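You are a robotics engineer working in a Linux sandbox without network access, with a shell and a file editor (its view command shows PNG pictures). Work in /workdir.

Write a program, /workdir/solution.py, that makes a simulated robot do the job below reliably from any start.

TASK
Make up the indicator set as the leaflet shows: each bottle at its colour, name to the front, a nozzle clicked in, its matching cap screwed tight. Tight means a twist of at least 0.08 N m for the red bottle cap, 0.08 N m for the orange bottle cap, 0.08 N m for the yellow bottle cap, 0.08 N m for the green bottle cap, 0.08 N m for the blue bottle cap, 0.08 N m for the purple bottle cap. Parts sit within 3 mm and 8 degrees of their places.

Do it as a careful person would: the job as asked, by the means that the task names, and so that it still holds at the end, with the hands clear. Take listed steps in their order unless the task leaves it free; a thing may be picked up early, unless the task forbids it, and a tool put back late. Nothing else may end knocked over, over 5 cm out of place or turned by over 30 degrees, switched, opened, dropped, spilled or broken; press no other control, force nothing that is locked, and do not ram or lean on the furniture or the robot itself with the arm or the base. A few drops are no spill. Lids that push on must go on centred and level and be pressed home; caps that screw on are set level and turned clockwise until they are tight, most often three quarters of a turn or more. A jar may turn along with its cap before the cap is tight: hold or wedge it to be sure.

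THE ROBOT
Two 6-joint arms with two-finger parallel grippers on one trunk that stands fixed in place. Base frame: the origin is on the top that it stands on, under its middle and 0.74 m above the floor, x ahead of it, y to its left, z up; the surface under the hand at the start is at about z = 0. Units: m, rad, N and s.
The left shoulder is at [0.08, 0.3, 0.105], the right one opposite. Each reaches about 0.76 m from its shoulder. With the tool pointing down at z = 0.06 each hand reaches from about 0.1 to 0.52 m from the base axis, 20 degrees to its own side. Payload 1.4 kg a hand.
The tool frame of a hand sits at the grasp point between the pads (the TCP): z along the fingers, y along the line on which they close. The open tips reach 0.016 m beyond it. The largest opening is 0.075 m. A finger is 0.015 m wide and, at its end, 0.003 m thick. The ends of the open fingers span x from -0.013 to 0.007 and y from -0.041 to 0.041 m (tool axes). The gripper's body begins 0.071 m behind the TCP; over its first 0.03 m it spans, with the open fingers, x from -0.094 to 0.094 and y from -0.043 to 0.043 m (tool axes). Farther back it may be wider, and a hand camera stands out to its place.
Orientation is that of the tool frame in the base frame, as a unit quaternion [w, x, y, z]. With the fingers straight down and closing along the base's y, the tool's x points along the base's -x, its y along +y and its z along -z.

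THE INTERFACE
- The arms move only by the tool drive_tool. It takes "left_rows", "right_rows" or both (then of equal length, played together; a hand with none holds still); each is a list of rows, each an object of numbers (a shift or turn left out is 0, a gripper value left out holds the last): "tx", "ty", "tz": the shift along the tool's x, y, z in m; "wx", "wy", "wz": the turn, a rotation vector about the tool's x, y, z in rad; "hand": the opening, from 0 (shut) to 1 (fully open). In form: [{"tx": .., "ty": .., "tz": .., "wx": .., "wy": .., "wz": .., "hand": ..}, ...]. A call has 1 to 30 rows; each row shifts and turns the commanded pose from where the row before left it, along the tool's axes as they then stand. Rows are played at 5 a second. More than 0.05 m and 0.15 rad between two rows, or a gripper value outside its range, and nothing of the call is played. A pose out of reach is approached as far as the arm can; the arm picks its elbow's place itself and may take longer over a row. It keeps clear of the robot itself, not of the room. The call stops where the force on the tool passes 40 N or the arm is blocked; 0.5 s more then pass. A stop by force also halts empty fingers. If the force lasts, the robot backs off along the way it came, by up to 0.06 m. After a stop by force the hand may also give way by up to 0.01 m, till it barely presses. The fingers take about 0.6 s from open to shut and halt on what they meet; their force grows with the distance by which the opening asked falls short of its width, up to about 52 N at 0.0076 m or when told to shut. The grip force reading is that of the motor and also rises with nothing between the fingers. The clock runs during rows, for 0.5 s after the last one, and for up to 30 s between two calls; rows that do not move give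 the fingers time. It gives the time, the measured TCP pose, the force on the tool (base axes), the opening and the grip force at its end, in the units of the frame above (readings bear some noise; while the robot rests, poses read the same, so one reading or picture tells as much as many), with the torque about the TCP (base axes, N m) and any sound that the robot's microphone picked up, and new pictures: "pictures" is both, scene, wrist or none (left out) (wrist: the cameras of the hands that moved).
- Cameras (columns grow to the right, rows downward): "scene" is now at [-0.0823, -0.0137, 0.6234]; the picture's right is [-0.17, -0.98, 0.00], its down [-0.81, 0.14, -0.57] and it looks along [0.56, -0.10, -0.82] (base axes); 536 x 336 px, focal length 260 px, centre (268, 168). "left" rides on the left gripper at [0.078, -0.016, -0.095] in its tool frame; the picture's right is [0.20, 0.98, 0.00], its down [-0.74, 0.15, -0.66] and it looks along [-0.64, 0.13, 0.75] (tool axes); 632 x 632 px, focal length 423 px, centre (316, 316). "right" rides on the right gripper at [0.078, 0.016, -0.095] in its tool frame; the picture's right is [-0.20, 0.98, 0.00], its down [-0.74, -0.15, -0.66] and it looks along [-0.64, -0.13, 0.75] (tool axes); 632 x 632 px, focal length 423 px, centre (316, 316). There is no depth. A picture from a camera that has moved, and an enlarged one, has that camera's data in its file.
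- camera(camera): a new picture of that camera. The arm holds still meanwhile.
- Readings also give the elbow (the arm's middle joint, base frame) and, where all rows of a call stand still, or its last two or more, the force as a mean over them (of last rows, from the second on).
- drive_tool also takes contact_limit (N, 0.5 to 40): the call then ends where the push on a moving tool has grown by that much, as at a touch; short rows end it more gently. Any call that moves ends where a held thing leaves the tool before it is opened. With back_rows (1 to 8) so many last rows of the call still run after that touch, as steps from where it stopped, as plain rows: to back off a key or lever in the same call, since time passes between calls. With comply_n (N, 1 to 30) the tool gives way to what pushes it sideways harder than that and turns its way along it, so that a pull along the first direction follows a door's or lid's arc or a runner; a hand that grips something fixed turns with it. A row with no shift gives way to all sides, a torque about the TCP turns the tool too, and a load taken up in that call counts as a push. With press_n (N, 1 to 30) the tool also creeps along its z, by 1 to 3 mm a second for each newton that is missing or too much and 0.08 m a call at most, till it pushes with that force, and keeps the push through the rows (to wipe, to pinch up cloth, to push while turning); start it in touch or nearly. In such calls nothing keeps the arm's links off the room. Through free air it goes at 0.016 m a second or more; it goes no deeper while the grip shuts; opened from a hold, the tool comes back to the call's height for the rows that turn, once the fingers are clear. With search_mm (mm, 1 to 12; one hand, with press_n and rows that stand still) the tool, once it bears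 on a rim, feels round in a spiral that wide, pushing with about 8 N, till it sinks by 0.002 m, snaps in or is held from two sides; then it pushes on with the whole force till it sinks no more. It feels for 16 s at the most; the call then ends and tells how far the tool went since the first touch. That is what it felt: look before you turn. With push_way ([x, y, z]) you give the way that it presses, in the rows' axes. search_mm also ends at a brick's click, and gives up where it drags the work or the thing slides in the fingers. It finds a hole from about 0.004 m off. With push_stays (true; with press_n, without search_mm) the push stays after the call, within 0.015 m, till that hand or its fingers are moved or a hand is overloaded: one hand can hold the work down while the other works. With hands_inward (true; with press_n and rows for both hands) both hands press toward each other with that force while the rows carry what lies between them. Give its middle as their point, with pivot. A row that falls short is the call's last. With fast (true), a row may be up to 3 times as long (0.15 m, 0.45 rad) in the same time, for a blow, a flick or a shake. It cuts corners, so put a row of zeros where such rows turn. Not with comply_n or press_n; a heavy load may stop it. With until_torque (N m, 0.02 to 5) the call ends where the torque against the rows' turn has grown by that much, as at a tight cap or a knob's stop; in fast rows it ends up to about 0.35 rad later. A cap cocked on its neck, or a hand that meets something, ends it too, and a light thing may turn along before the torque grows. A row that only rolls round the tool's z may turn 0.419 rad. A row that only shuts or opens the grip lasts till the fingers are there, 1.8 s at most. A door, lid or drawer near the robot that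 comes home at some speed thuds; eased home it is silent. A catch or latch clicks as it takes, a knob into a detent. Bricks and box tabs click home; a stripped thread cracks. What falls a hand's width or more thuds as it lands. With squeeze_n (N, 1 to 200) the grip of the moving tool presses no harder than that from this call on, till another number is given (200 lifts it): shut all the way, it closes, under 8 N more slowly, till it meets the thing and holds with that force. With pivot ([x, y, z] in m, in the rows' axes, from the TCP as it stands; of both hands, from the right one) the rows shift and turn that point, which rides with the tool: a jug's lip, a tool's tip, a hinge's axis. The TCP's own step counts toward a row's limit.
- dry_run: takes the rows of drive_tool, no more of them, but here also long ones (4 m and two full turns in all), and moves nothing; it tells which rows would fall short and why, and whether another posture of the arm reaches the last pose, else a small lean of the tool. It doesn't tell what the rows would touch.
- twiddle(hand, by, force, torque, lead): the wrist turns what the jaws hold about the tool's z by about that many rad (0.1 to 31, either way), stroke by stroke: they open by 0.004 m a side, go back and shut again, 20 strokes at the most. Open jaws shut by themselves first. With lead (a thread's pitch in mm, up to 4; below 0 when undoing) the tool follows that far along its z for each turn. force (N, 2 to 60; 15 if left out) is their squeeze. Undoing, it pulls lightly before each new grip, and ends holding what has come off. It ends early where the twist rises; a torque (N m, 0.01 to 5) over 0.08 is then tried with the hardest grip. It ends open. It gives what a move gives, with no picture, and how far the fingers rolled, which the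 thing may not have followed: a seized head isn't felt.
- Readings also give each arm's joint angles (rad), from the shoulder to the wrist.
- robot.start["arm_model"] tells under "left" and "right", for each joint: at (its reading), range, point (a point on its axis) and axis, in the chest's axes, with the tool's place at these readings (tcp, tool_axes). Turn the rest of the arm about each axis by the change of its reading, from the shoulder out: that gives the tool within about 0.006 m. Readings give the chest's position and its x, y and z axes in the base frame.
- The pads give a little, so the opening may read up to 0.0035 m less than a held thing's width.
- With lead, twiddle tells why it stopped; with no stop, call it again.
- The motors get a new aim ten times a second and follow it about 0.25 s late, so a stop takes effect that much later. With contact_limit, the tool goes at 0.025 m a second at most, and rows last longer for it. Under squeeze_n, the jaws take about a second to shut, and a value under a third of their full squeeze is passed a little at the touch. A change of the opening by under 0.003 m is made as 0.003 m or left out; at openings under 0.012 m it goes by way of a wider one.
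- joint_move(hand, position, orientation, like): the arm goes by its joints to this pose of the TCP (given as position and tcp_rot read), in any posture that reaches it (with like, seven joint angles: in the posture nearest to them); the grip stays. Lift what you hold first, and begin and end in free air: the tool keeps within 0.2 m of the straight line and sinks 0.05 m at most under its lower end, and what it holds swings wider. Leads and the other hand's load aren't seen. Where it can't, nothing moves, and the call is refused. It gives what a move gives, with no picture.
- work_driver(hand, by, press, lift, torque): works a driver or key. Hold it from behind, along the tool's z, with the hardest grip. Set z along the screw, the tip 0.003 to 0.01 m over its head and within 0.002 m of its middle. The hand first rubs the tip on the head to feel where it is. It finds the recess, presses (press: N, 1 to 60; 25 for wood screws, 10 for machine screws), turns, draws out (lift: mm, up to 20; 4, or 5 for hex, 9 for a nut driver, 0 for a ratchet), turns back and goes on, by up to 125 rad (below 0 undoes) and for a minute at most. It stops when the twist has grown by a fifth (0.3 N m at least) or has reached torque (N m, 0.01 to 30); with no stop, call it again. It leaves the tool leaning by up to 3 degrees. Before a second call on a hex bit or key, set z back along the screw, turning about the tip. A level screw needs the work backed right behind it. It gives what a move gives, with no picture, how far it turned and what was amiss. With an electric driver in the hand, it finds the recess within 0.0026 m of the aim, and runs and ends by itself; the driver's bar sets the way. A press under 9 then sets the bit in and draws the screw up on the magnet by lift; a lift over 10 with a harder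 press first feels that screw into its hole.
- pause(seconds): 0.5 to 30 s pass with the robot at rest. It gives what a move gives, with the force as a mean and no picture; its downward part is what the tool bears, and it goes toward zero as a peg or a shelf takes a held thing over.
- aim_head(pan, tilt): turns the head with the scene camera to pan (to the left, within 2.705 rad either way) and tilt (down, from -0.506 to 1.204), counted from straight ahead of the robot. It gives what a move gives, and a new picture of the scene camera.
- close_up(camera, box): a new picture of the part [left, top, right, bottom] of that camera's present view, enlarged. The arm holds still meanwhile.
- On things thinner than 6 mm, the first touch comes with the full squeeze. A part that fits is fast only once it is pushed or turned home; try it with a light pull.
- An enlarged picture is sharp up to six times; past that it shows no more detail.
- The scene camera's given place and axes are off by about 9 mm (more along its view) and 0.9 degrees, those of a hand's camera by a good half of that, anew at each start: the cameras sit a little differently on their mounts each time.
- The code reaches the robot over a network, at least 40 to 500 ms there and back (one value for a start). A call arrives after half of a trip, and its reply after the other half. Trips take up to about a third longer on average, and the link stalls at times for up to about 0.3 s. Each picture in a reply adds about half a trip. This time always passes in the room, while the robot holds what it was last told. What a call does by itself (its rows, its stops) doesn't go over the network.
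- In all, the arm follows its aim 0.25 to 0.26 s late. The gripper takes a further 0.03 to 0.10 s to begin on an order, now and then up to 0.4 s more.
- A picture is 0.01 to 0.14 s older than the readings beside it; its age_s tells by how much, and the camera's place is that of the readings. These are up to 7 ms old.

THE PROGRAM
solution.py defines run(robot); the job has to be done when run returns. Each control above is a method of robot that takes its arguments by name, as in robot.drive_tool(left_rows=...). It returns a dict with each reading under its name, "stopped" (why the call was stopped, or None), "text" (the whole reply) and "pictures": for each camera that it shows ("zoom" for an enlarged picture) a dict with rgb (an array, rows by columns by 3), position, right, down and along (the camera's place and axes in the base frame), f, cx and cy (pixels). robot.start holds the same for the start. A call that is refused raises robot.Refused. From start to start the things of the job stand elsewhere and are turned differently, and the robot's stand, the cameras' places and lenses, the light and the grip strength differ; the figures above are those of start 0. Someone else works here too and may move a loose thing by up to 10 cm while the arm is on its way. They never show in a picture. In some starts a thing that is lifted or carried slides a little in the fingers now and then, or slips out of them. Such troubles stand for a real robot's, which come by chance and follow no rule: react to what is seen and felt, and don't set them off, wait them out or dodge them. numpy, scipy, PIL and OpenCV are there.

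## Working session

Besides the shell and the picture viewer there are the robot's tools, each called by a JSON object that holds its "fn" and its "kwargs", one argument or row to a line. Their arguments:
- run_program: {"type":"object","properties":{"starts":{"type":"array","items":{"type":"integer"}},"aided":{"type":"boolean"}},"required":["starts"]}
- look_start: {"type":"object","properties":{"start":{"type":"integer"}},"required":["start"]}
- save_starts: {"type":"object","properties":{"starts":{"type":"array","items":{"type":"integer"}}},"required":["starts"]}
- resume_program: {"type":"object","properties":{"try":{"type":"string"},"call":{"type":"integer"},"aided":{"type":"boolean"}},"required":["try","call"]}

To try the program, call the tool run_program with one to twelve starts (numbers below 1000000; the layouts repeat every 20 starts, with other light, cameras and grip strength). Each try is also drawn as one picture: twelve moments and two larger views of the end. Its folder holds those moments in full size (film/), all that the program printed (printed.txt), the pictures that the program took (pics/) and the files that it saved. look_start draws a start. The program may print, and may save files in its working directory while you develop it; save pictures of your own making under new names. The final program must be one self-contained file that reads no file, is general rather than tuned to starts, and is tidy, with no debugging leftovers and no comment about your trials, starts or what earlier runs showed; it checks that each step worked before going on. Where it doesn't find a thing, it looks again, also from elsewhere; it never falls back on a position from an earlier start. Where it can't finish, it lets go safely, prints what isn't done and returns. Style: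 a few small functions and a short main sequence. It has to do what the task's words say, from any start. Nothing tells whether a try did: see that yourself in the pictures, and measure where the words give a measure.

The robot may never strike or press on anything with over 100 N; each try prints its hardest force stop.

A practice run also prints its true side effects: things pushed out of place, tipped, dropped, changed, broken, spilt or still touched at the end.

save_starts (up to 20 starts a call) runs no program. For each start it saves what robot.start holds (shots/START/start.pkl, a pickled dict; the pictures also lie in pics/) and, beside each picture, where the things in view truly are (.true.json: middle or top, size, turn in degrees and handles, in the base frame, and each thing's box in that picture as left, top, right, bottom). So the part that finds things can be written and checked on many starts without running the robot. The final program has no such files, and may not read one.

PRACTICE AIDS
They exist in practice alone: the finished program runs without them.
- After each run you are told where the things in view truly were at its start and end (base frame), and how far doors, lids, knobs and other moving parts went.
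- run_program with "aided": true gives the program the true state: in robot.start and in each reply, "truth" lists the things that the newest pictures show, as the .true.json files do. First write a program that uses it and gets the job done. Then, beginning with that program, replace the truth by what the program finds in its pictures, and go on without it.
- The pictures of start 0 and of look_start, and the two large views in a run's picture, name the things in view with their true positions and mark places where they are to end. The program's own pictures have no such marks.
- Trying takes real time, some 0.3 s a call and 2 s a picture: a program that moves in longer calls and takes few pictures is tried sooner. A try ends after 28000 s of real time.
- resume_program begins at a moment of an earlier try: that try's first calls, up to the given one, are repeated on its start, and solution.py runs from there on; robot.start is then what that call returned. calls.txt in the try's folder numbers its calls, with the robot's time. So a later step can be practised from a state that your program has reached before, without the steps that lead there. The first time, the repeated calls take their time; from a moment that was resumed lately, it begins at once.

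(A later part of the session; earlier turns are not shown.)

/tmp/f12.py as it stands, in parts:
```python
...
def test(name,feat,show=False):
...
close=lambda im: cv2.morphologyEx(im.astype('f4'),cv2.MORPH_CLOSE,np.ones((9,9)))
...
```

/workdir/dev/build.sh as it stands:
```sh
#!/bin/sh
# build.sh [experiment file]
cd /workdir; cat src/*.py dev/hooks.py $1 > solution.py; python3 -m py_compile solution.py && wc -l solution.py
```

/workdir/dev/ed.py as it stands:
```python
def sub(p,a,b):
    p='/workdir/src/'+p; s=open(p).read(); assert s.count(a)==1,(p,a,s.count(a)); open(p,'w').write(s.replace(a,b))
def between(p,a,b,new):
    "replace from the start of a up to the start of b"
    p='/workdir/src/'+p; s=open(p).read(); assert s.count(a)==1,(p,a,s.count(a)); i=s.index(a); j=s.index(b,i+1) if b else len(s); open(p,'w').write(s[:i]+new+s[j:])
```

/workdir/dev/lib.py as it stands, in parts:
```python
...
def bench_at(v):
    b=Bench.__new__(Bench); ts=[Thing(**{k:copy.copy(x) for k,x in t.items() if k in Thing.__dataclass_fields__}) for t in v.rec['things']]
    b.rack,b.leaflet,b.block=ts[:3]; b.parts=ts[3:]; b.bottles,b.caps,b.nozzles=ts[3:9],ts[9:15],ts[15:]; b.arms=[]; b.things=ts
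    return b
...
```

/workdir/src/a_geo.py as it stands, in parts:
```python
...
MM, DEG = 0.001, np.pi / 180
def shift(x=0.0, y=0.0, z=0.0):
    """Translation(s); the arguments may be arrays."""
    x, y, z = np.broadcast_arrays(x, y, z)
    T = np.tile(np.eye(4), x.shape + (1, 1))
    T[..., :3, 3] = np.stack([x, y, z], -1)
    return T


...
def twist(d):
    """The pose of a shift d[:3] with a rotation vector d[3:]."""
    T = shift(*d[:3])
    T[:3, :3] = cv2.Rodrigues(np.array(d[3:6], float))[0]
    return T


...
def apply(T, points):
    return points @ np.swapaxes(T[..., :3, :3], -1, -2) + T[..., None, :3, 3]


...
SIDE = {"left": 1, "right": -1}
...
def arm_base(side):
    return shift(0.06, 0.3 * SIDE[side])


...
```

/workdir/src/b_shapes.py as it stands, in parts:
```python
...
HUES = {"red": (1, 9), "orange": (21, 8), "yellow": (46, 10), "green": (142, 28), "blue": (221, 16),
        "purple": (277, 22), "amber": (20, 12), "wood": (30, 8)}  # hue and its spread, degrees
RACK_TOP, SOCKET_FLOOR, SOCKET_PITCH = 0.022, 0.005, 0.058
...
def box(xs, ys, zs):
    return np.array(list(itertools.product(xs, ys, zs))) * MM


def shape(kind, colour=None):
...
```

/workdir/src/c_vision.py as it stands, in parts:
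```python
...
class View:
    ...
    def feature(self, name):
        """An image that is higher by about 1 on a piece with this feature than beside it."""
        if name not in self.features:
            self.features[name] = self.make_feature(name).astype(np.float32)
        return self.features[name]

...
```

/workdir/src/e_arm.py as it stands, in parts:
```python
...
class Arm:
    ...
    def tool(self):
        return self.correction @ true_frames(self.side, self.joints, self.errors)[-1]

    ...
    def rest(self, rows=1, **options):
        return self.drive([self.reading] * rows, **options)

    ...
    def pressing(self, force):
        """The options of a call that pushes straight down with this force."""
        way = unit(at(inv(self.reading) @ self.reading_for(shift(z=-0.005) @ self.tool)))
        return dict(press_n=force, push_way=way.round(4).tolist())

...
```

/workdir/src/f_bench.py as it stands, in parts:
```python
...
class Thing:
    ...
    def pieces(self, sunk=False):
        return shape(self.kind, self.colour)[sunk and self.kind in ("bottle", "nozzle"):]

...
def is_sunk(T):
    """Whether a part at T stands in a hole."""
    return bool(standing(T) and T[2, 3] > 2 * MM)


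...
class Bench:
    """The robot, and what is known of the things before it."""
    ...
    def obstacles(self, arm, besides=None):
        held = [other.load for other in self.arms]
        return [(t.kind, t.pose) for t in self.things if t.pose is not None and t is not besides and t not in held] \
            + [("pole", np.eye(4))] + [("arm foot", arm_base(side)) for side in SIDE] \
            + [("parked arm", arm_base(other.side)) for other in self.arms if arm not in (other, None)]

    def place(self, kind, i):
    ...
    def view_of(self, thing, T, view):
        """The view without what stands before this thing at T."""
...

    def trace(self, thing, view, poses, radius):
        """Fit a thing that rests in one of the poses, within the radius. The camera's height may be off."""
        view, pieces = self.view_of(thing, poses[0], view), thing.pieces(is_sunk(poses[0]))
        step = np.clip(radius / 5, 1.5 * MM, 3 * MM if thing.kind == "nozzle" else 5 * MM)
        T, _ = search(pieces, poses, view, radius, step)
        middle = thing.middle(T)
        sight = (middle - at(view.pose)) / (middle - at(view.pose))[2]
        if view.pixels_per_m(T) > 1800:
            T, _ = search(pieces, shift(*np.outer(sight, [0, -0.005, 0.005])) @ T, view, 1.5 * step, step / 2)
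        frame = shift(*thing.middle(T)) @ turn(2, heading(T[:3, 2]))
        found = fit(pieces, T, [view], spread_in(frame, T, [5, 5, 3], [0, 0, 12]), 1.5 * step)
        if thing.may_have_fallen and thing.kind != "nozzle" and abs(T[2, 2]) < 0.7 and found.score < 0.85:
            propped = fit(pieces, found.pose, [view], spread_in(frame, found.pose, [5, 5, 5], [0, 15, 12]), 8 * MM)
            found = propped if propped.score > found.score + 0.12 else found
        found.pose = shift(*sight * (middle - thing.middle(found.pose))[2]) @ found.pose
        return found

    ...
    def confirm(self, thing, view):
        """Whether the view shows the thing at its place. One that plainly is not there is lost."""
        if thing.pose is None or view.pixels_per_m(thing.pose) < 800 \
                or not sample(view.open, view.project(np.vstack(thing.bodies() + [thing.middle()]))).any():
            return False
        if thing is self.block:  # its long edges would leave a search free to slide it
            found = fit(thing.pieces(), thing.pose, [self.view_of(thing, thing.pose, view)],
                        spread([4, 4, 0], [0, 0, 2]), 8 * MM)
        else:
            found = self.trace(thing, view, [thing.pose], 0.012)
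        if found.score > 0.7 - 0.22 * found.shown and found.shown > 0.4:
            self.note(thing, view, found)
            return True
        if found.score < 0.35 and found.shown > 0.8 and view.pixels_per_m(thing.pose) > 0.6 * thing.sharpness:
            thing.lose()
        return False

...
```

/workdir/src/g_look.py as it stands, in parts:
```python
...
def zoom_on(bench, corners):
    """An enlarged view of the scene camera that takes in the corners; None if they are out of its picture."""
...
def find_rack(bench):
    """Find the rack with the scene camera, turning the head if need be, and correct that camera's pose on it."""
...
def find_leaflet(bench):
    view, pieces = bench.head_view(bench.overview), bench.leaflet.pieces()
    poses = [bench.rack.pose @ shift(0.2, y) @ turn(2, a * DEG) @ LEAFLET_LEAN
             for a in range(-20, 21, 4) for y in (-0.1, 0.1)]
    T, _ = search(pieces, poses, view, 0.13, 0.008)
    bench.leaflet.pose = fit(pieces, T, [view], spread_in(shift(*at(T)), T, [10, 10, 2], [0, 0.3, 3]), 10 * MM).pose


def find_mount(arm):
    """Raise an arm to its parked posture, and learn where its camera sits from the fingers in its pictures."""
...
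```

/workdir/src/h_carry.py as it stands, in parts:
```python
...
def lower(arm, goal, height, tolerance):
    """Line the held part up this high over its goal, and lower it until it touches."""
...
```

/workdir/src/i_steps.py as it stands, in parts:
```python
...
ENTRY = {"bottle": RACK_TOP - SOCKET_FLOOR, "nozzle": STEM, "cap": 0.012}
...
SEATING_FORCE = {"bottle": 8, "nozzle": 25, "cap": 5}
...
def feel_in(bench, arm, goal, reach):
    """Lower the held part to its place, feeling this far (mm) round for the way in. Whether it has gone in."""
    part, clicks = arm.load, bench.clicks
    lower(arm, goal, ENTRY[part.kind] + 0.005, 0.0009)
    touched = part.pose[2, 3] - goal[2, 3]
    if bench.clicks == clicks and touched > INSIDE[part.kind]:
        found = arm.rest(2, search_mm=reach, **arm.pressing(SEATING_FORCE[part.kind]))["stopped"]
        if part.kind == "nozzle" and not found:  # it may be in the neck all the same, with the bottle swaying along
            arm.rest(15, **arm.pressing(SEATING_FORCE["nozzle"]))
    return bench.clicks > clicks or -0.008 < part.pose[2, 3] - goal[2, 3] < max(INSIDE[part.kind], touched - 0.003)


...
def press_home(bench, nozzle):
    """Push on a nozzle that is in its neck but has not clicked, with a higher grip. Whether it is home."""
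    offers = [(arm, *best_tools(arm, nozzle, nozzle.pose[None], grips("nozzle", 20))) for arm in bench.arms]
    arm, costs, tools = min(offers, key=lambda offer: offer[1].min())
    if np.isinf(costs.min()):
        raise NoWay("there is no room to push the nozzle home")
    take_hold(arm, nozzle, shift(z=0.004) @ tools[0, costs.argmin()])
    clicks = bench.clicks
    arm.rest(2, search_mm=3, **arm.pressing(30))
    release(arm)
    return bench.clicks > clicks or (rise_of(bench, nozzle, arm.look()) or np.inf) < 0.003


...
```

```bash
cd /workdir && cat dev/t_ins.py && timeout 550 python3 dev/t_ins.py 029_start60 029_start63 029_start65 029_start66 029_start68 029_start71 026_start42 026_start44 026_start50 026_start59 2>&1 | tail -90
```

```text
"t_ins.py RUN...: believed nozzle foot at touch and after the search, in the tool's level axes"
import sys; sys.path.insert(0,'/workdir/dev')
from lib import *
rows=[]
for run in sys.argv[1:]:
    d='/workdir/runs/'+run; st,rs=pickle.load(open(d+'/replies.pkl','rb')); R={r[0]:r for r in rs}
    recs={r['n']:r for r in pickle.load(open(d+'/views.pkl','rb'))}; fs=pic_files(d)
    snaps=sorted((pickle.load(open(f,'rb')) for f in glob.glob(d+'/snap_*.pkl')),key=lambda s:s['n'])
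    for n,c,o,r in rs:
        if o.get('press_n')!=25 or 'search_mm' not in o: continue
        m=max(k for k in recs if k<n); rec=recs[m]
        if not rec['load'] or (m,rec['cam']) not in fs: continue
        v=View(dict(rgb=np.array(Image.open(fs[m,rec['cam']]).convert('RGB')),f=rec['f'],cx=rec['centre'][0]+.5,cy=rec['centre'][1]+.5),rec['pose'])
        v.open=np.unpackbits(rec['open'])[:v.open.size].reshape(rec['shape']).astype('f4'); v.rec=rec; b=bench_at(v)
        side=rec['cam']; s=min(snaps,key=lambda s:abs(s['n']-n)); arm=Arm(b,side); arm.errors=s['arms'][side=='right']['errors']
        for k in range(max(m-12,1),m+1):
            if k in R and side+'_position' in R[k][3]: arm.take_readings(R[k][3])
        arm.correction=rec['tool']@inv(arm.tool); t=b.things[rec['load']]; arm.load=t; arm.hold=inv(arm.tool)@t.pose; h0=arm.hold
        if lean(arm.hold)>145*DEG: measure_hold(arm,v)
        goal=min((b.place('nozzle',i) for i in range(6)),key=lambda G:apart(G,t.pose)); F=shift(*at(goal))@turn(2,heading(arm.tool[:3,1])-np.pi/2)@turn(2,np.pi)
        out=[]
        for k in range(m+1,n+1):
            arm.take_readings(R[k][3]); out.append(at(inv(F)@t.pose)*1e3)
        f=np.array(r[side+'_ft_force'])@F[:3,:3]; snap='snap' in str(r.get('heard'))
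        slant=np.arcsin((arm.tool[:3,2]@F[:3,0]))/DEG
        hd=(at(arm.hold)-at(h0))*1e3
        print(run[4:],n,side[0],o['search_mm'],'OK ' if snap else 'BAD','touch',out[-2].round(1),'end',out[-1].round(1),'F',f.round(0),'slant %.0f'%slant,'hold',(at(arm.hold)*1e3).round(1),'h %.0f'%(heading(F[:3,0])/DEG),flush=True)
        rows.append((run,n,side,snap,out[-2],out[-1],f,slant,arm.hold))
pickle.dump(rows,open('/tmp/ins.pkl','wb'))
start60 253 r 4 OK  touch [1.3 0.3 7.8] end [ 3.  -0.1  1.3] F [0. 1. 1.] slant 1 hold [ 0.2 -0.1 25.1] h 165
start60 272 r 4 OK  touch [-1.  -0.   6.7] end [0.5 0.1 1. ] F [-0. -0.  1.] slant -2 hold [ 0.2 -0.1 25.8] h -165
start60 291 r 4 OK  touch [-0.2  0.2  6.7] end [ 1.  -0.   0.7] F [0. 0. 1.] slant -1 hold [-0.9  0.  25.6] h -135
start60 306 r 4 OK  touch [-1.   0.2  6.4] end [-0.2  0.   0.3] F [0. 0. 4.] slant 0 hold [-0.1 -0.1 25.4] h -150
start60 327 r 4 OK  touch [-1.   0.7  6.9] end [0.3 1.1 1. ] F [ 1. -1.  0.] slant -0 hold [ 0.4 -0.1 25.5] h -165
start60 347 r 4 OK  touch [-0.4 -0.1  6.7] end [-0.1 -0.2  0.5] F [-0.  1.  1.] slant 0 hold [-0.1 -0.1 25.5] h 180
start63 257 l 4 OK  touch [0.6 0.  7.4] end [ 1.5 -0.1  1.3] F [2. 0. 2.] slant -12 hold [ 2.5  0.  25.8] h 135
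start63 281 r 4 BAD touch [0.7 0.9 7.7] end [-0.3 -0.2  6.5] F [1. 1. 9.] slant -11 hold [ 1.9 -0.  27.2] h -135
start63 316 r 4 OK  touch [-0.4 -0.4  6.6] end [ 1.  -0.4  0.6] F [-1. -0.  2.] slant 1 hold [-1.2 -0.1 25.7] h -179
start63 336 r 4 OK  touch [-0.8  0.2  6.3] end [ 0.4  0.  -0.2] F [-0.  0.  2.] slant -1 hold [-0.4 -0.1 26.4] h 180
start63 355 r 4 BAD touch [0.6 1.1 7.1] end [-0.2  0.7  6.2] F [ 0.  1. 10.] slant 0 hold [ 0.9 -0.1 26.9] h -165
start63 461 r 4 OK  touch [-0.5 -0.2  7.2] end [0.5 0.6 1.1] F [-1. -0.  0.] slant -1 hold [ 0.4  0.  25.2] h 150
start63 541 r 4 OK  touch [-0.5  0.6  8.8] end [ 1.  -0.3  2. ] F [-0. -1.  0.] slant -0 hold [ 0.4  0.1 26.7] h -135
start65 192 l 4 OK  touch [-0.9  0.4  6.8] end [-0.7  0.5  0.8] F [0. 0. 2.] slant -11 hold [ 1.6 -0.  26.2] h 151
start65 212 l 4 OK  touch [-1.1 -0.5  7.4] end [-1.2 -1.   1.1] F [-1.  0.  2.] slant -12 hold [ 3.1  0.1 25.9] h 136
start65 295 r 4 OK  touch [-0.8 -0.3  5.6] end [ 0.7  0.8 -0.5] F [-0.  0.  2.] slant -1 hold [ 0.2 -0.1 26.7] h -150
start65 314 r 4 OK  touch [-0.3  0.2  9.1] end [1.5 0.3 2. ] F [ 1. -0.  1.] slant -1 hold [-0.3 -0.1 26.1] h -150
start65 350 r 4 OK  touch [-1.  -0.   7.5] end [-1.   0.5  0.8] F [ 1. -0.  1.] slant -10 hold [ 1.6 -0.1 26.1] h -135
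start65 373 l 4 OK  touch [-2.3 -0.3  5.9] end [-2.2  0.5 -0.5] F [-1. -1.  4.] slant -12 hold [ 2.5  0.1 27.1] h 151
start66 236 l 4 OK  touch [-0.4 -0.3  7. ] end [ 0.1 -0.3  0.3] F [ 0. -0.  1.] slant -2 hold [-1.5  0.2 25. ] h 150
start66 256 l 4 OK  touch [0.6 0.2 6.9] end [2.4 0.3 0.8] F [-1.  0.  2.] slant 3 hold [-0.6  0.2 24.7] h -165
start66 298 r 4 OK  touch [-2.   0.1  6.6] end [-0.4 -0.2  0.5] F [-1.  1.  2.] slant -10 hold [ 2.7 -0.3 25.5] h -150
start66 321 r 4 OK  touch [-1.3  0.   7.1] end [-0.8  0.3  1.1] F [-0.  0.  2.] slant -11 hold [ 2.3 -0.2 25.7] h -150
start66 336 r 4 OK  touch [-1.3  0.3  6.7] end [-1.2  0.3 -0.1] F [1. 0. 2.] slant -12 hold [ 3.  -0.1 26.6] h -165
start66 386 r 4 OK  touch [-0.7  0.3  8.6] end [-0.3  0.8  2.1] F [ 0. -1.  2.] slant -11 hold [ 2.2 -0.1 25.9] h -135
start68 231 l 4 BAD touch [-0.1  0.7  7.3] end [-0.9  1.6  6.6] F [0. 0. 8.] slant -10 hold [ 2.2  0.2 27. ] h 151
start68 239 l 7 BAD touch [1.1 0.4 6.7] end [-2.2  4.7  7. ] F [-1. -1.  8.] slant -13 hold [ 2.6  0.1 26.7] h 137
start68 250 l 7 BAD touch [-1.2  1.1  6.7] end [-1.   0.5  6.1] F [-1.  1.  8.] slant -16 hold [ 2.9  0.1 26.2] h 150
start68 312 l 4 OK  touch [ 0.2 -0.4  7.6] end [ 1.3 -0.3  1.5] F [ 0. -0.  1.] slant -11 hold [ 2.9  0.  26.6] h -179
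start68 329 r 4 OK  touch [-0.7 -0.6  7. ] end [ 1.7 -0.5  1.2] F [-0.  1.  1.] slant 0 hold [-0.1 -0.1 24.9] h -179
start68 351 r 4 OK  touch [-0.7 -0.1  6.9] end [0.9 0.4 0.9] F [ 0. -0.  0.] slant -1 hold [-0.5 -0.1 24.8] h -135
start68 366 r 4 OK  touch [-0.5  0.7  7.1] end [0.9 0.9 1. ] F [-1.  0. -0.] slant -1 hold [ 0.1 -0.1 24.9] h -149
start68 382 r 4 OK  touch [-0.3  0.4  7.2] end [0.5 0.1 0.7] F [0. 0. 1.] slant -0 hold [-1.  -0.1 24.9] h -164
start68 436 l 4 OK  touch [ 0.6 -0.2  8.3] end [ 1.3 -0.6  2. ] F [1. 1. 1.] slant -9 hold [ 2.   0.1 26.7] h 106
start71 236 l 4 OK  touch [-1.6  0.2  6.3] end [-2.1 -0.1  0.1] F [1. 0. 2.] slant -13 hold [ 0.2  0.1 26.8] h 150
start71 256 l 4 OK  touch [-0.7 -0.6  7.1] end [-0.2 -0.7  0.7] F [ 0. -1.  1.] slant -11 hold [ 2.4  0.1 26.1] h 135
start71 280 l 4 OK  touch [-0.5  0.1  7.1] end [-0.5  0.   0.9] F [-0. -0.  2.] slant -12 hold [ 2.6  0.  26. ] h 135
start71 298 r 4 OK  touch [-1.4 -0.4  6.5] end [ 0.2 -0.7  0.3] F [-0.  0.  2.] slant -12 hold [ 3.1 -0.1 25.8] h -135
start71 319 r 4 OK  touch [-1.4  0.4  6.6] end [-0.5  0.7 -0.3] F [ 1. -0.  1.] slant -10 hold [ 1.3 -0.2 26.6] h -135
start71 337 r 4 OK  touch [-1.6  0.4  6.4] end [-1.   0.6  0.5] F [ 0. -1.  1.] slant -11 hold [ 2.7 -0.  26.3] h -149
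start42 223 l 4 OK  touch [-0.5 -0.2  6.8] end [0.6 0.4 0.7] F [0. 0. 1.] slant -0 hold [-0.1  0.2 24.7] h 136
start42 239 l 4 OK  touch [0.6 0.1 7.4] end [2.1 1.  0.7] F [-1.  0.  2.] slant 1 hold [-0.4  0.2 25. ] h -164
start42 306 r 4 OK  touch [-0.3 -0.2  6.9] end [0.  0.  0.4] F [1. 0. 2.] slant -12 hold [ 2.7 -0.1 25.9] h -149
start42 327 r 4 OK  touch [-1.1 -0.1  7.5] end [-0.1 -0.6  0.9] F [0. 1. 1.] slant -10 hold [ 2.4 -0.2 25.6] h -150
start42 346 r 4 OK  touch [-0.4  0.4  6.5] end [0.4 0.1 0.3] F [0. 0. 0.] slant -0 hold [-1.  -0.2 25.7] h -164
start42 395 r 4 OK  touch [-0.   0.3  8.4] end [1.1 0.9 1.2] F [ 0. -0.  2.] slant -11 hold [ 2.9 -0.1 26.5] h -135
start44 242 l 4 OK  touch [-0.7 -0.2  6.9] end [0.6 1.4 0.3] F [-0.  1.  1.] slant -12 hold [ 2.1  0.  26.2] h 136
start44 293 l 4 OK  touch [-0.6  0.5  7.4] end [-0.3  0.8  1.3] F [-0.  0.  2.] slant -12 hold [ 2.1 -0.1 27.3] h 136
start44 367 r 4 OK  touch [ 0.3 -0.7  8.2] end [2.6 0.5 1.9] F [-1.  1.  1.] slant 3 hold [ 0.4 -0.  26.4] h 166
start44 389 r 4 OK  touch [-0.6 -0.2  8.6] end [-0.7 -0.3  0.9] F [-1. -1.  2.] slant -11 hold [ 3.2 -0.  25.3] h -134
start44 407 r 4 OK  touch [-0.8  0.1  7.5] end [1.2 0.3 0.9] F [-0. -0. -1.] slant -1 hold [ 0.2 -0.1 25. ] h -150
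start44 426 r 4 OK  touch [-1.6  0.8  6.8] end [0.8 1.1 0.7] F [ 0. -0.  1.] slant -1 hold [-0.2 -0.2 25.3] h -164
start50 340 l 4 OK  touch [0.4 0.4 8.1] end [0.6 0.1 1.2] F [-1. -0.  2.] slant -11 hold [ 2.3  0.  26.6] h 121
start50 356 r 4 OK  touch [ 0.9 -0.1  8.2] end [0.3 0.5 1.2] F [-0.  0.  1.] slant -1 hold [ 0.  -0.2 24.4] h -149
start50 371 r 4 BAD touch [ 1.  -0.   8.1] end [ 0.8 -1.3  7.5] F [-0.  0.  8.] slant 1 hold [ 0.  -0.1 24.7] h -149
start50 378 r 7 OK  touch [-0.1 -0.2  7. ] end [0.5 0.7 1. ] F [-0.  0.  0.] slant -1 hold [ 0.1 -0.2 24.4] h -149
start50 396 r 4 OK  touch [-0.8 -0.8  6.8] end [ 0.1 -0.2  1. ] F [-1.  0.  1.] slant -0 hold [-0.4 -0.2 24.8] h -163
start50 453 l 4 OK  touch [0.6 0.1 6.5] end [1.8 0.3 0.6] F [0. 1. 2.] slant 0 hold [-0.3  0.2 25.3] h -179
start50 485 r 4 OK  touch [ 0.2 -0.4  7.9] end [0.5 0.2 0.8] F [0. 0. 2.] slant -11 hold [ 2.4 -0.1 25.9] h -164
start59 275 l 4 OK  touch [0.3 0.8 8. ] end [1.3 0.1 1.5] F [ 0. -0. -1.] slant 0 hold [ 0.   0.1 27.5] h 149
start59 294 l 4 OK  touch [0.5 0.2 6.4] end [1.9 0.7 0.6] F [0. 1. 1.] slant 1 hold [ 0.4  0.2 25.2] h 179
start59 339 r 4 OK  touch [-0.6  0.4  6. ] end [ 0.1  0.8 -0.1] F [-1. -1.  2.] slant -2 hold [ 0.6 -0.1 25.9] h -151
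start59 355 r 4 OK  touch [-0.6  0.3  7.1] end [0.5 0.7 1. ] F [ 0. -0.  2.] slant -1 hold [ 0.1 -0.1 24.6] h -151
start59 373 r 4 OK  touch [-1.  -0.6  6.8] end [-0.2  0.1  0.5] F [0. 0. 1.] slant -0 hold [-0.  -0.1 25. ] h -151
start59 442 l 4 OK  touch [-0.2 -0.6  7.7] end [ 0.3 -0.3  0.9] F [-1.  1.  1.] slant -11 hold [ 2.8  0.1 27.5] h 120
```

```bash
cd /workdir && cat > /tmp/f13.py <<'E'
import sys; sys.path.insert(0,'/tmp')
from f12 import *
test('now',lambda v: close(v.feature('light')),True)
E
python3 /tmp/f13.py; cat dev/mont.py
```

```text
now median [4.1 3.2 0.5] p5 [-11.  -7.  -3.] p95 [26. 20.  8.] bad [(0, 5, 15, 4), (3, 18, 10, 0), (10, 18, 21, 12), (22, 6, 21, 10), (44, 44, 11, -2), (68, 48, 19, 1)]
import sys
from PIL import Image, ImageDraw
def mont(fs,cols,w,out='/tmp/a.png'):
    ims=[Image.open(f).convert('RGB') if isinstance(f,str) else Image.fromarray(f) for f in fs]
    ims=[i.resize((w,round(i.height*w/i.width)),Image.LANCZOS) for i in ims]
    rows=[ims[i:i+cols] for i in range(0,len(ims),cols)]
    W=Image.new('RGB',(cols*w,sum(max(i.height for i in r) for r in rows))); y=0;k=0
    for r in rows:
        for j,i in enumerate(r):
            W.paste(i,(j*w,y)); f=fs[k]; k+=1
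            ImageDraw.Draw(W).text((j*w+3,y+2),f.split('/')[-1][:-4] if isinstance(f,str) else str(k-1),fill=(255,255,0))
        y+=max(i.height for i in r)
    W.save(out)
if __name__=='__main__': mont(sys.argv[3:],int(sys.argv[1]),int(sys.argv[2]))
```

View /tmp/a.png

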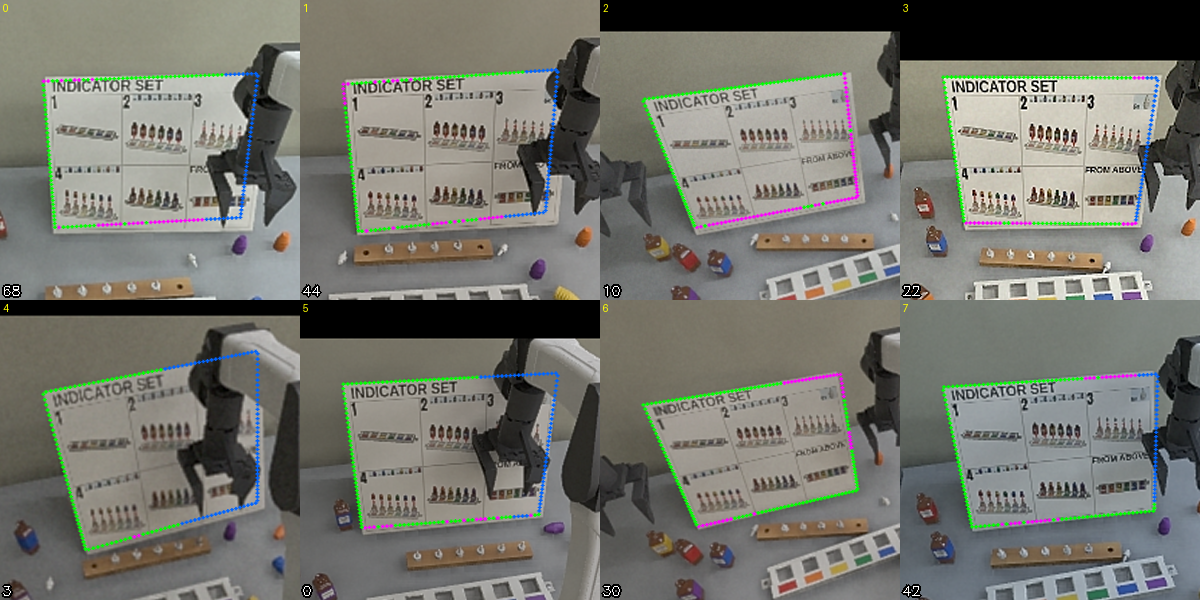

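```bash
cd /workdir && cat dev/hooks.py && cat dev/exp14.py | head -40
```

```text
# ================= development hooks (not in the final program)
import pickle as _pk, time as _tm, traceback as _tb, functools as _ft, re as _re, os as _os
np.set_printoptions(precision=4, suppress=True, linewidth=200)
_S = dict(n=0, clock=0, replies=[], f=None, t0=_tm.time(), depth=0, bench=None)
def L(*a):
    if _S['f'] is None: _S['f'] = open(_os.environ.get('LOGTO', 'log.txt'), 'w')
    print(f"[{_S['n']:4d} {_S['clock']:6.1f} {_tm.time()-_S['t0']:5.0f}]", ' ' * _S['depth'], *a, file=_S['f'], flush=True)
def P(T):
    if T is None: return None
    return f"({T[0,3]*1e3:.1f},{T[1,3]*1e3:.1f},{T[2,3]*1e3:.1f} h{heading(T[:3,0 if lean(T)<0.8 or lean(T)>1.9 else 2])/DEG:.0f} l{lean(T)/DEG:.1f})"
def D(A, B):
    "B relative to A, world axes"
    return f"[{' '.join(f'{v:.1f}' for v in (at(B)-at(A))*1e3)} | {' '.join(f'{v:.1f}' for v in untwist(B@inv(A))[3:]/DEG)}]"
_call = Bench.call
def _logged_call(self, control, **a):
    _S['bench'] = self; _S['n'] += 1
    r = _call(self, control, **a)
    _S['clock'] = r.get('clock', _S['clock'])
    _S['replies'].append((_S['n'], control, {k: v for k, v in a.items() if 'rows' not in k}, {**r, 'pictures': {c: {k: v for k, v in p.items() if k != 'rgb'} for c, p in r.get('pictures', {}).items()}}))
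    side = next((s for s in SIDE if s + '_rows' in a or a.get('hand') == s), None)
    opts = {k: v for k, v in a.items() if 'rows' not in k and k != 'push_way'}
    if side and (opts.keys() - {'pictures'} or r['stopped'] or 'sound' in r['text']):
        arm = self.arms[side == 'right']
        L('call', control, side, opts, 'tool', P(arm.tool), 'w%.1f' % (arm.opening * 1e3), 'F', r[side + '_ft_force'], 'g', r[side + '_grip_force'], 'stop:', (r['stopped'] or '')[:75],
          {k: v for k, v in r.items() if not k.startswith(('left', 'right', 'chest', 'head', 'stopped')) and k not in ('text', 'pictures', 'truth', 'clock', 'stopped')})
    return r
Bench.call = _logged_call
def _wrap(owner, name, before=None, after=None, nest=False):
    g = globals(); f = getattr(owner, name) if owner else g.get(name)
    if f is None: return
    @_ft.wraps(f)
    def w(*a, **k):
        b = before(*a, **k) if before else None
        _S['depth'] += nest
        try: r = f(*a, **k)
        except Failure as e:
            if nest: L('FAIL', name, e)
            raise
        finally: _S['depth'] -= nest
        if after: after(r, b, *a, **k)
        return r
    if owner: setattr(owner, name, w)
    else: g[name] = w
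_wrap(Arm, 'calibrate', lambda s, T, c: s.tool, lambda r, b, s, T, c: L('calib', s.side, len(s.sightings), 'jump', D(b, T), 'resid', D(inv(s.correction) @ T, T), 'sd', (np.sqrt(np.diag(c)) / [MM, MM, MM, DEG, DEG, DEG]).round(2)))
_wrap(Arm, 'settle', lambda s, T, t: (_S['n'], s.tool), lambda r, b, s, T, t: L('settle', _S['n'] - b[0], D(T, b[1]), '->', D(T, s.tool)))
_wrap(Arm, 'travel', lambda s, q, o=None: (_S['n'], _tm.process_time()), lambda r, b, s, q, o=None: L('travel', s.side, _S['n'] - b[0], (q / DEG).round(), D(forward(s.side, q), s.reading), 'cpu %.1f' % (_tm.process_time() - b[1])))
_wrap(Bench, 'observe', lambda s, v: ({t: t.pose for t in s.loose()}, _tm.process_time()), lambda r, b, s, v: L('observe', 'cpu %.1f' % (_tm.process_time() - b[1]), '; '.join(f"{t} {'NEW ' + P(t.pose) if b[0][t] is None else '%.1f' % (apart(b[0][t], t.pose) * 1e3)}" for t in r), 'LOST', [str(t) for t in b[0] if t.pose is None and b[0][t] is not None]))
_wrap(None, 'plan_carry', lambda *a, **k: _tm.process_time(), lambda r, b, bench, part, goal, detours=True: detours and L('plan', part, P(part.pose), part.faces.round(1), r.arm.side, 'cost %.2f' % r.cost, P(r.tool), 'spot', P(r.spot), 'cpu %.1f' % (_tm.process_time() - b)))
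_wrap(None, 'measure_hold', lambda arm, v: arm.load.pose, lambda r, b, arm, v: L('hold', (untwist(inv(arm.tool) @ arm.load.pose @ inv(b) @ arm.tool) / [MM, MM, MM, DEG, DEG, DEG]).round(1), 'foot', D(b, arm.load.pose), 'score %.2f shown %.2f' % (_S['fit'].score, _S['fit'].shown)))
_wrap(None, 'fit_mount', None, lambda r, b, side, *a: L('mount', side, D(nominal_mount(side), r.pose), round(r.score, 2)))
for _n in ('get_ready', 'rack_bottle', 'fit_nozzle', 'screw_cap', 'pick', 'put_down', 'survey', 'bring', 'release', 'lower', 'read_name', 'draw_clear', 'recover', 'check_bottles', 'press_home', 'feel_in', 'take_hold', 'set_in'):
    _wrap(None, _n, (lambda n: lambda *a, **k: L(n, *[str(x) for x in a if isinstance(x, (int, Thing))]) if n not in ('survey', 'read_name') else None)(_n), None, True)
_wrap(None, 'stroke', None, lambda r, b, arm, tools: L('stroke', len(tools), r, D(tools[r[0]], arm.tool)))
_fit = fit
def fit(*a, **k):
    _S['fit'] = r = _fit(*a, **k); return r
_wrap(None, 'rise_of', None, lambda r, b, bench, part, v: L('rise', part, r and round(r * 1e3, 1), D(part.pose, _S['fit'].pose), 'score %.2f shown %.2f' % (_S['fit'].score, _S['fit'].shown)))
_S['views'] = []
def _keep(view, bench, arm):
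    things = [bench.rack, bench.leaflet, bench.block] + bench.parts
    _S['views'].append(dict(n=_S['n'], cam=arm.side if arm else 'zoom' if _S['n'] else 'scene', pose=view.pose, f=view.f, centre=view.centre, open=np.packbits(view.open > 0.5), shape=view.open.shape,
                            tool=arm and arm.tool, opening=arm and arm.opening, load=arm and arm.load and things.index(arm.load), things=[dict(t.__dict__) for t in things]))
_wrap(Arm, 'look', None, lambda v, b, s, *a, **k: _keep(v, s.bench, s))
_wrap(Bench, 'head_view', None, lambda v, b, s, p: _keep(v, s, None))
def snapshot(bench, name):
    if _os.environ.get('LOGTO'): return
    things = [bench.rack, bench.leaflet, bench.block] + bench.bottles + bench.caps + bench.nozzles
    _pk.dump(dict(things=[t.__dict__ for t in things], head=bench.head_correction, scene=bench.overview, n=_S['n'],
                  arms=[{**{k: v for k, v in a.__dict__.items() if k != 'bench'}, 'load': a.load and things.index(a.load)} for a in bench.arms]), open(f'snap_{name}.pkl', 'wb'))
    L('SNAP', name)
def restore(robot, path):
    s = _pk.load(open(path, 'rb')); robot.start.setdefault('pictures', {})['scene'] = s['scene']; bench = Bench(robot)
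    things = [bench.rack, bench.leaflet, bench.block] + bench.parts
    for t, d in zip(things, s['things']): t.__dict__.update(d)
    for a, d in zip(bench.arms, s['arms']):
        a.__dict__.update(d); a.load = a.load and things[a.load]; a.take_readings(robot.start)
    bench.head_correction = s['head']; _S['n'] = s['n']
    return bench
for _n in ('get_ready', 'rack_bottle', 'fit_nozzle', 'screw_cap'):
    _wrap(None, _n, None, (lambda n: lambda r, b, bench, *a: snapshot(bench, f"{n}{''.join(str(x) for x in a if isinstance(x, int))}"))(_n))
_run = run
def run(robot):
    _S['start'] = {**robot.start, 'pictures': {c: {k: v for k, v in p.items() if k != 'rgb'} for c, p in robot.start.get('pictures', {}).items()}}
    try: globals().get('experiment', _run)(robot)
    except Exception: L(_tb.format_exc()); print(_tb.format_exc()[-200:])
    finally:
        _pk.dump((_S['start'], _S['replies']), open('replies.pkl', 'wb')); _pk.dump(_S['views'], open('views.pkl', 'wb')); L('END')
        print('calls', _S['n'], 'clock', _S['clock'], 'real', round(_tm.time() - _S['t0']), 'cpu', round(_tm.process_time()))
def restore_view(robot, run, n):
    import glob
    d = '/workdir/runs/' + run
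    snaps = [(_pk.load(open(f, 'rb'))['n'], f) for f in glob.glob(d + '/snap_*.pkl')]
    bench = restore(robot, max(s for s in snaps if s[0] <= n)[1])
    rec = next(r for r in _pk.load(open(d + '/views.pkl', 'rb')) if r['n'] == n)
    for t, dd in zip([bench.rack, bench.leaflet, bench.block] + bench.parts, rec['things']): t.__dict__.update(dd)
    arm = bench.arms[rec['cam'] == 'right']; arm.correction = np.eye(4); arm.correction = rec['tool'] @ inv(arm.tool)
    if rec['load']: arm.load = bench.things[rec['load']]; arm.hold = inv(arm.tool) @ arm.load.pose; arm.shut = True
    _S['n'] = n
    return bench, arm
_wrap(None, 'way_for_block', None, lambda r, b, bench, part, riders: r is not None and L('block way', part, P(r), P(bench.block.pose)))


# drops in mid-carry
_D = dict(armed=False, count={}, rng=None)
_bring0 = bring
def bring(arm, goal):
    if _D['rng'] is None: _D['rng'] = np.random.default_rng(int(abs(arm.bench.robot.start['pictures']['scene']['position'][0]) * 1e6))
    k = arm.load.kind; c = _D['count'][k] = _D['count'].get(k, 0) + 1
    _D['armed'] = c in DROPS[k]
    return _bring0(arm, goal)
_call0 = Bench.call
def _dcall(self, control, **a):
    assert _S['n'] < 1350, 'too long'
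    if _D['armed'] and control == 'drive_tool':
        key = next(k for k in a if 'rows' in k); rows = a[key]
        if len(rows) > 3:
            _D['armed'] = False; k = int(_D['rng'].uniform(0.35, 1) * len(rows))
            rows = rows[:k + 3][:24]; rows[min(k, len(rows) - 1)]['hand'] = 0.65
            a[key] = rows + [{'tx': 0}, {'tx': 0}, {'hand': 0}, {'tx': 0}, {'tx': 0}]
            L('DROP', self.arms[key[0] == 'r'].load, 'row', k)
    return _call0(self, control, **a)
Bench.call = _dcall
DROPS = dict(bottle=(2, 5, 8), nozzle=(2, 4, 8, 12), cap=(2, 5, 9))
```

```bash
cd /workdir && cat > /tmp/e1.py <<'E'
exec(open('/workdir/dev/ed.py').read())
# 1
sub('i_steps.py','''        found = arm.rest(2, search_mm=reach, **arm.pressing(SEATING_FORCE[part.kind]))["stopped"]
        if part.kind == "nozzle" and not found:  # it may be in the neck all the same, with the bottle swaying along
            arm.rest(15, **arm.pressing(SEATING_FORCE["nozzle"]))
''','''        arm.rest(2, search_mm=reach, **arm.pressing(SEATING_FORCE[part.kind]))
''')
sub('i_steps.py','search_mm=3, **arm.pressing(30)','search_mm=5, **arm.pressing(30)')
# 2
sub('i_steps.py','''    lower(arm, goal, ENTRY[part.kind] + 0.005, 0.0009)
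''','''    short = 0.6 * MM * (part.kind == "nozzle")  # a light push takes the fingers a little toward the camera's side
    lower(arm, shift(*-short * arm.tool[:3, 0]) @ goal, ENTRY[part.kind] + 0.005, 0.0009)
''')
# 3
sub('f_bench.py','''        held = [other.load for other in self.arms]
        return [(t.kind, t.pose) for t in self.things if t.pose is not None and t is not besides and t not in held] \\
            + [("pole", np.eye(4))] + [("arm foot", arm_base(side)) for side in SIDE] \\
            + [("parked arm", arm_base(other.side)) for other in self.arms if arm not in (other, None)]
''','''        """What is in the way of an arm. For a part that has been given up before, the robot's stand leaves more room."""
        held = [other.load for other in self.arms]
        stand = twist(sum(other.errors[6:12] for other in self.arms) / 2)
        stand = shift(-0.005 * min(besides.tries if besides else 0, 2)) @ stand
        return [(t.kind, t.pose) for t in self.things if t.pose is not None and t is not besides and t not in held] \\
            + [("pole", stand)] + [("arm foot", stand @ arm_base(side)) for side in SIDE] \\
            + [("parked arm", stand @ arm_base(other.side)) for other in self.arms if arm not in (other, None)]
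''')
# 4
sub('b_shapes.py','"amber": (20, 12)','"amber": (13, 20)')
# 5
sub('f_bench.py','''    def trace(self, thing, view, poses, radius):''','''    def trace(self, thing, view, poses, radius, pieces=None):''')
sub('f_bench.py','''        view, pieces = self.view_of(thing, poses[0], view), thing.pieces(is_sunk(poses[0]))
''','''        view, pieces = self.view_of(thing, poses[0], view), pieces or thing.pieces(is_sunk(poses[0]))
''')
sub('f_bench.py','''            found = self.trace(thing, view, [thing.pose], 0.012)
''','''            found = self.trace(thing, view, [thing.pose], 0.012)
        if thing.kind == "nozzle" and 0.35 < found.score < 0.6:  # in the hand's shadow it is partly the darker
            shaded = self.trace(thing, view, [found.pose], 0.004, shape("nozzle", "shaded")[is_sunk(found.pose):])
            found = shaded if shaded.score > 0.65 else found
''')
E
python3 /tmp/e1.py && sed -i 's/b.arms=\[\]; b.things=ts/b.arms=[]; b.things=ts/' dev/lib.py && awk 'length>120' src/*.py
cat > dev/exp15.py <<'E'


def experiment(robot):
    bench = Bench(robot)
    find_rack(bench)
    find_leaflet(bench)
    for arm in bench.arms:
        find_mount(arm)
    v = zoom_on(bench, apply(bench.leaflet.pose, box([-40, 20], [-250, 250], [-50, 330])))
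    _pk.dump(dict(rgb=v.rgb.astype('u1'), pose=v.pose, f=v.f, centre=v.centre, open=v.open > 0.5, first=bench.leaflet.pose, rack=bench.rack.pose,
                  truth=[t for t in robot.start['truth'] if t['name'] == 'leaflet']), open('leaf.pkl', 'wb'))
E
sh dev/build.sh dev/exp15.py
```

```text
        """What is in the way of an arm. For a part that has been given up before, the robot's stand leaves more room."""
1959 solution.py
```

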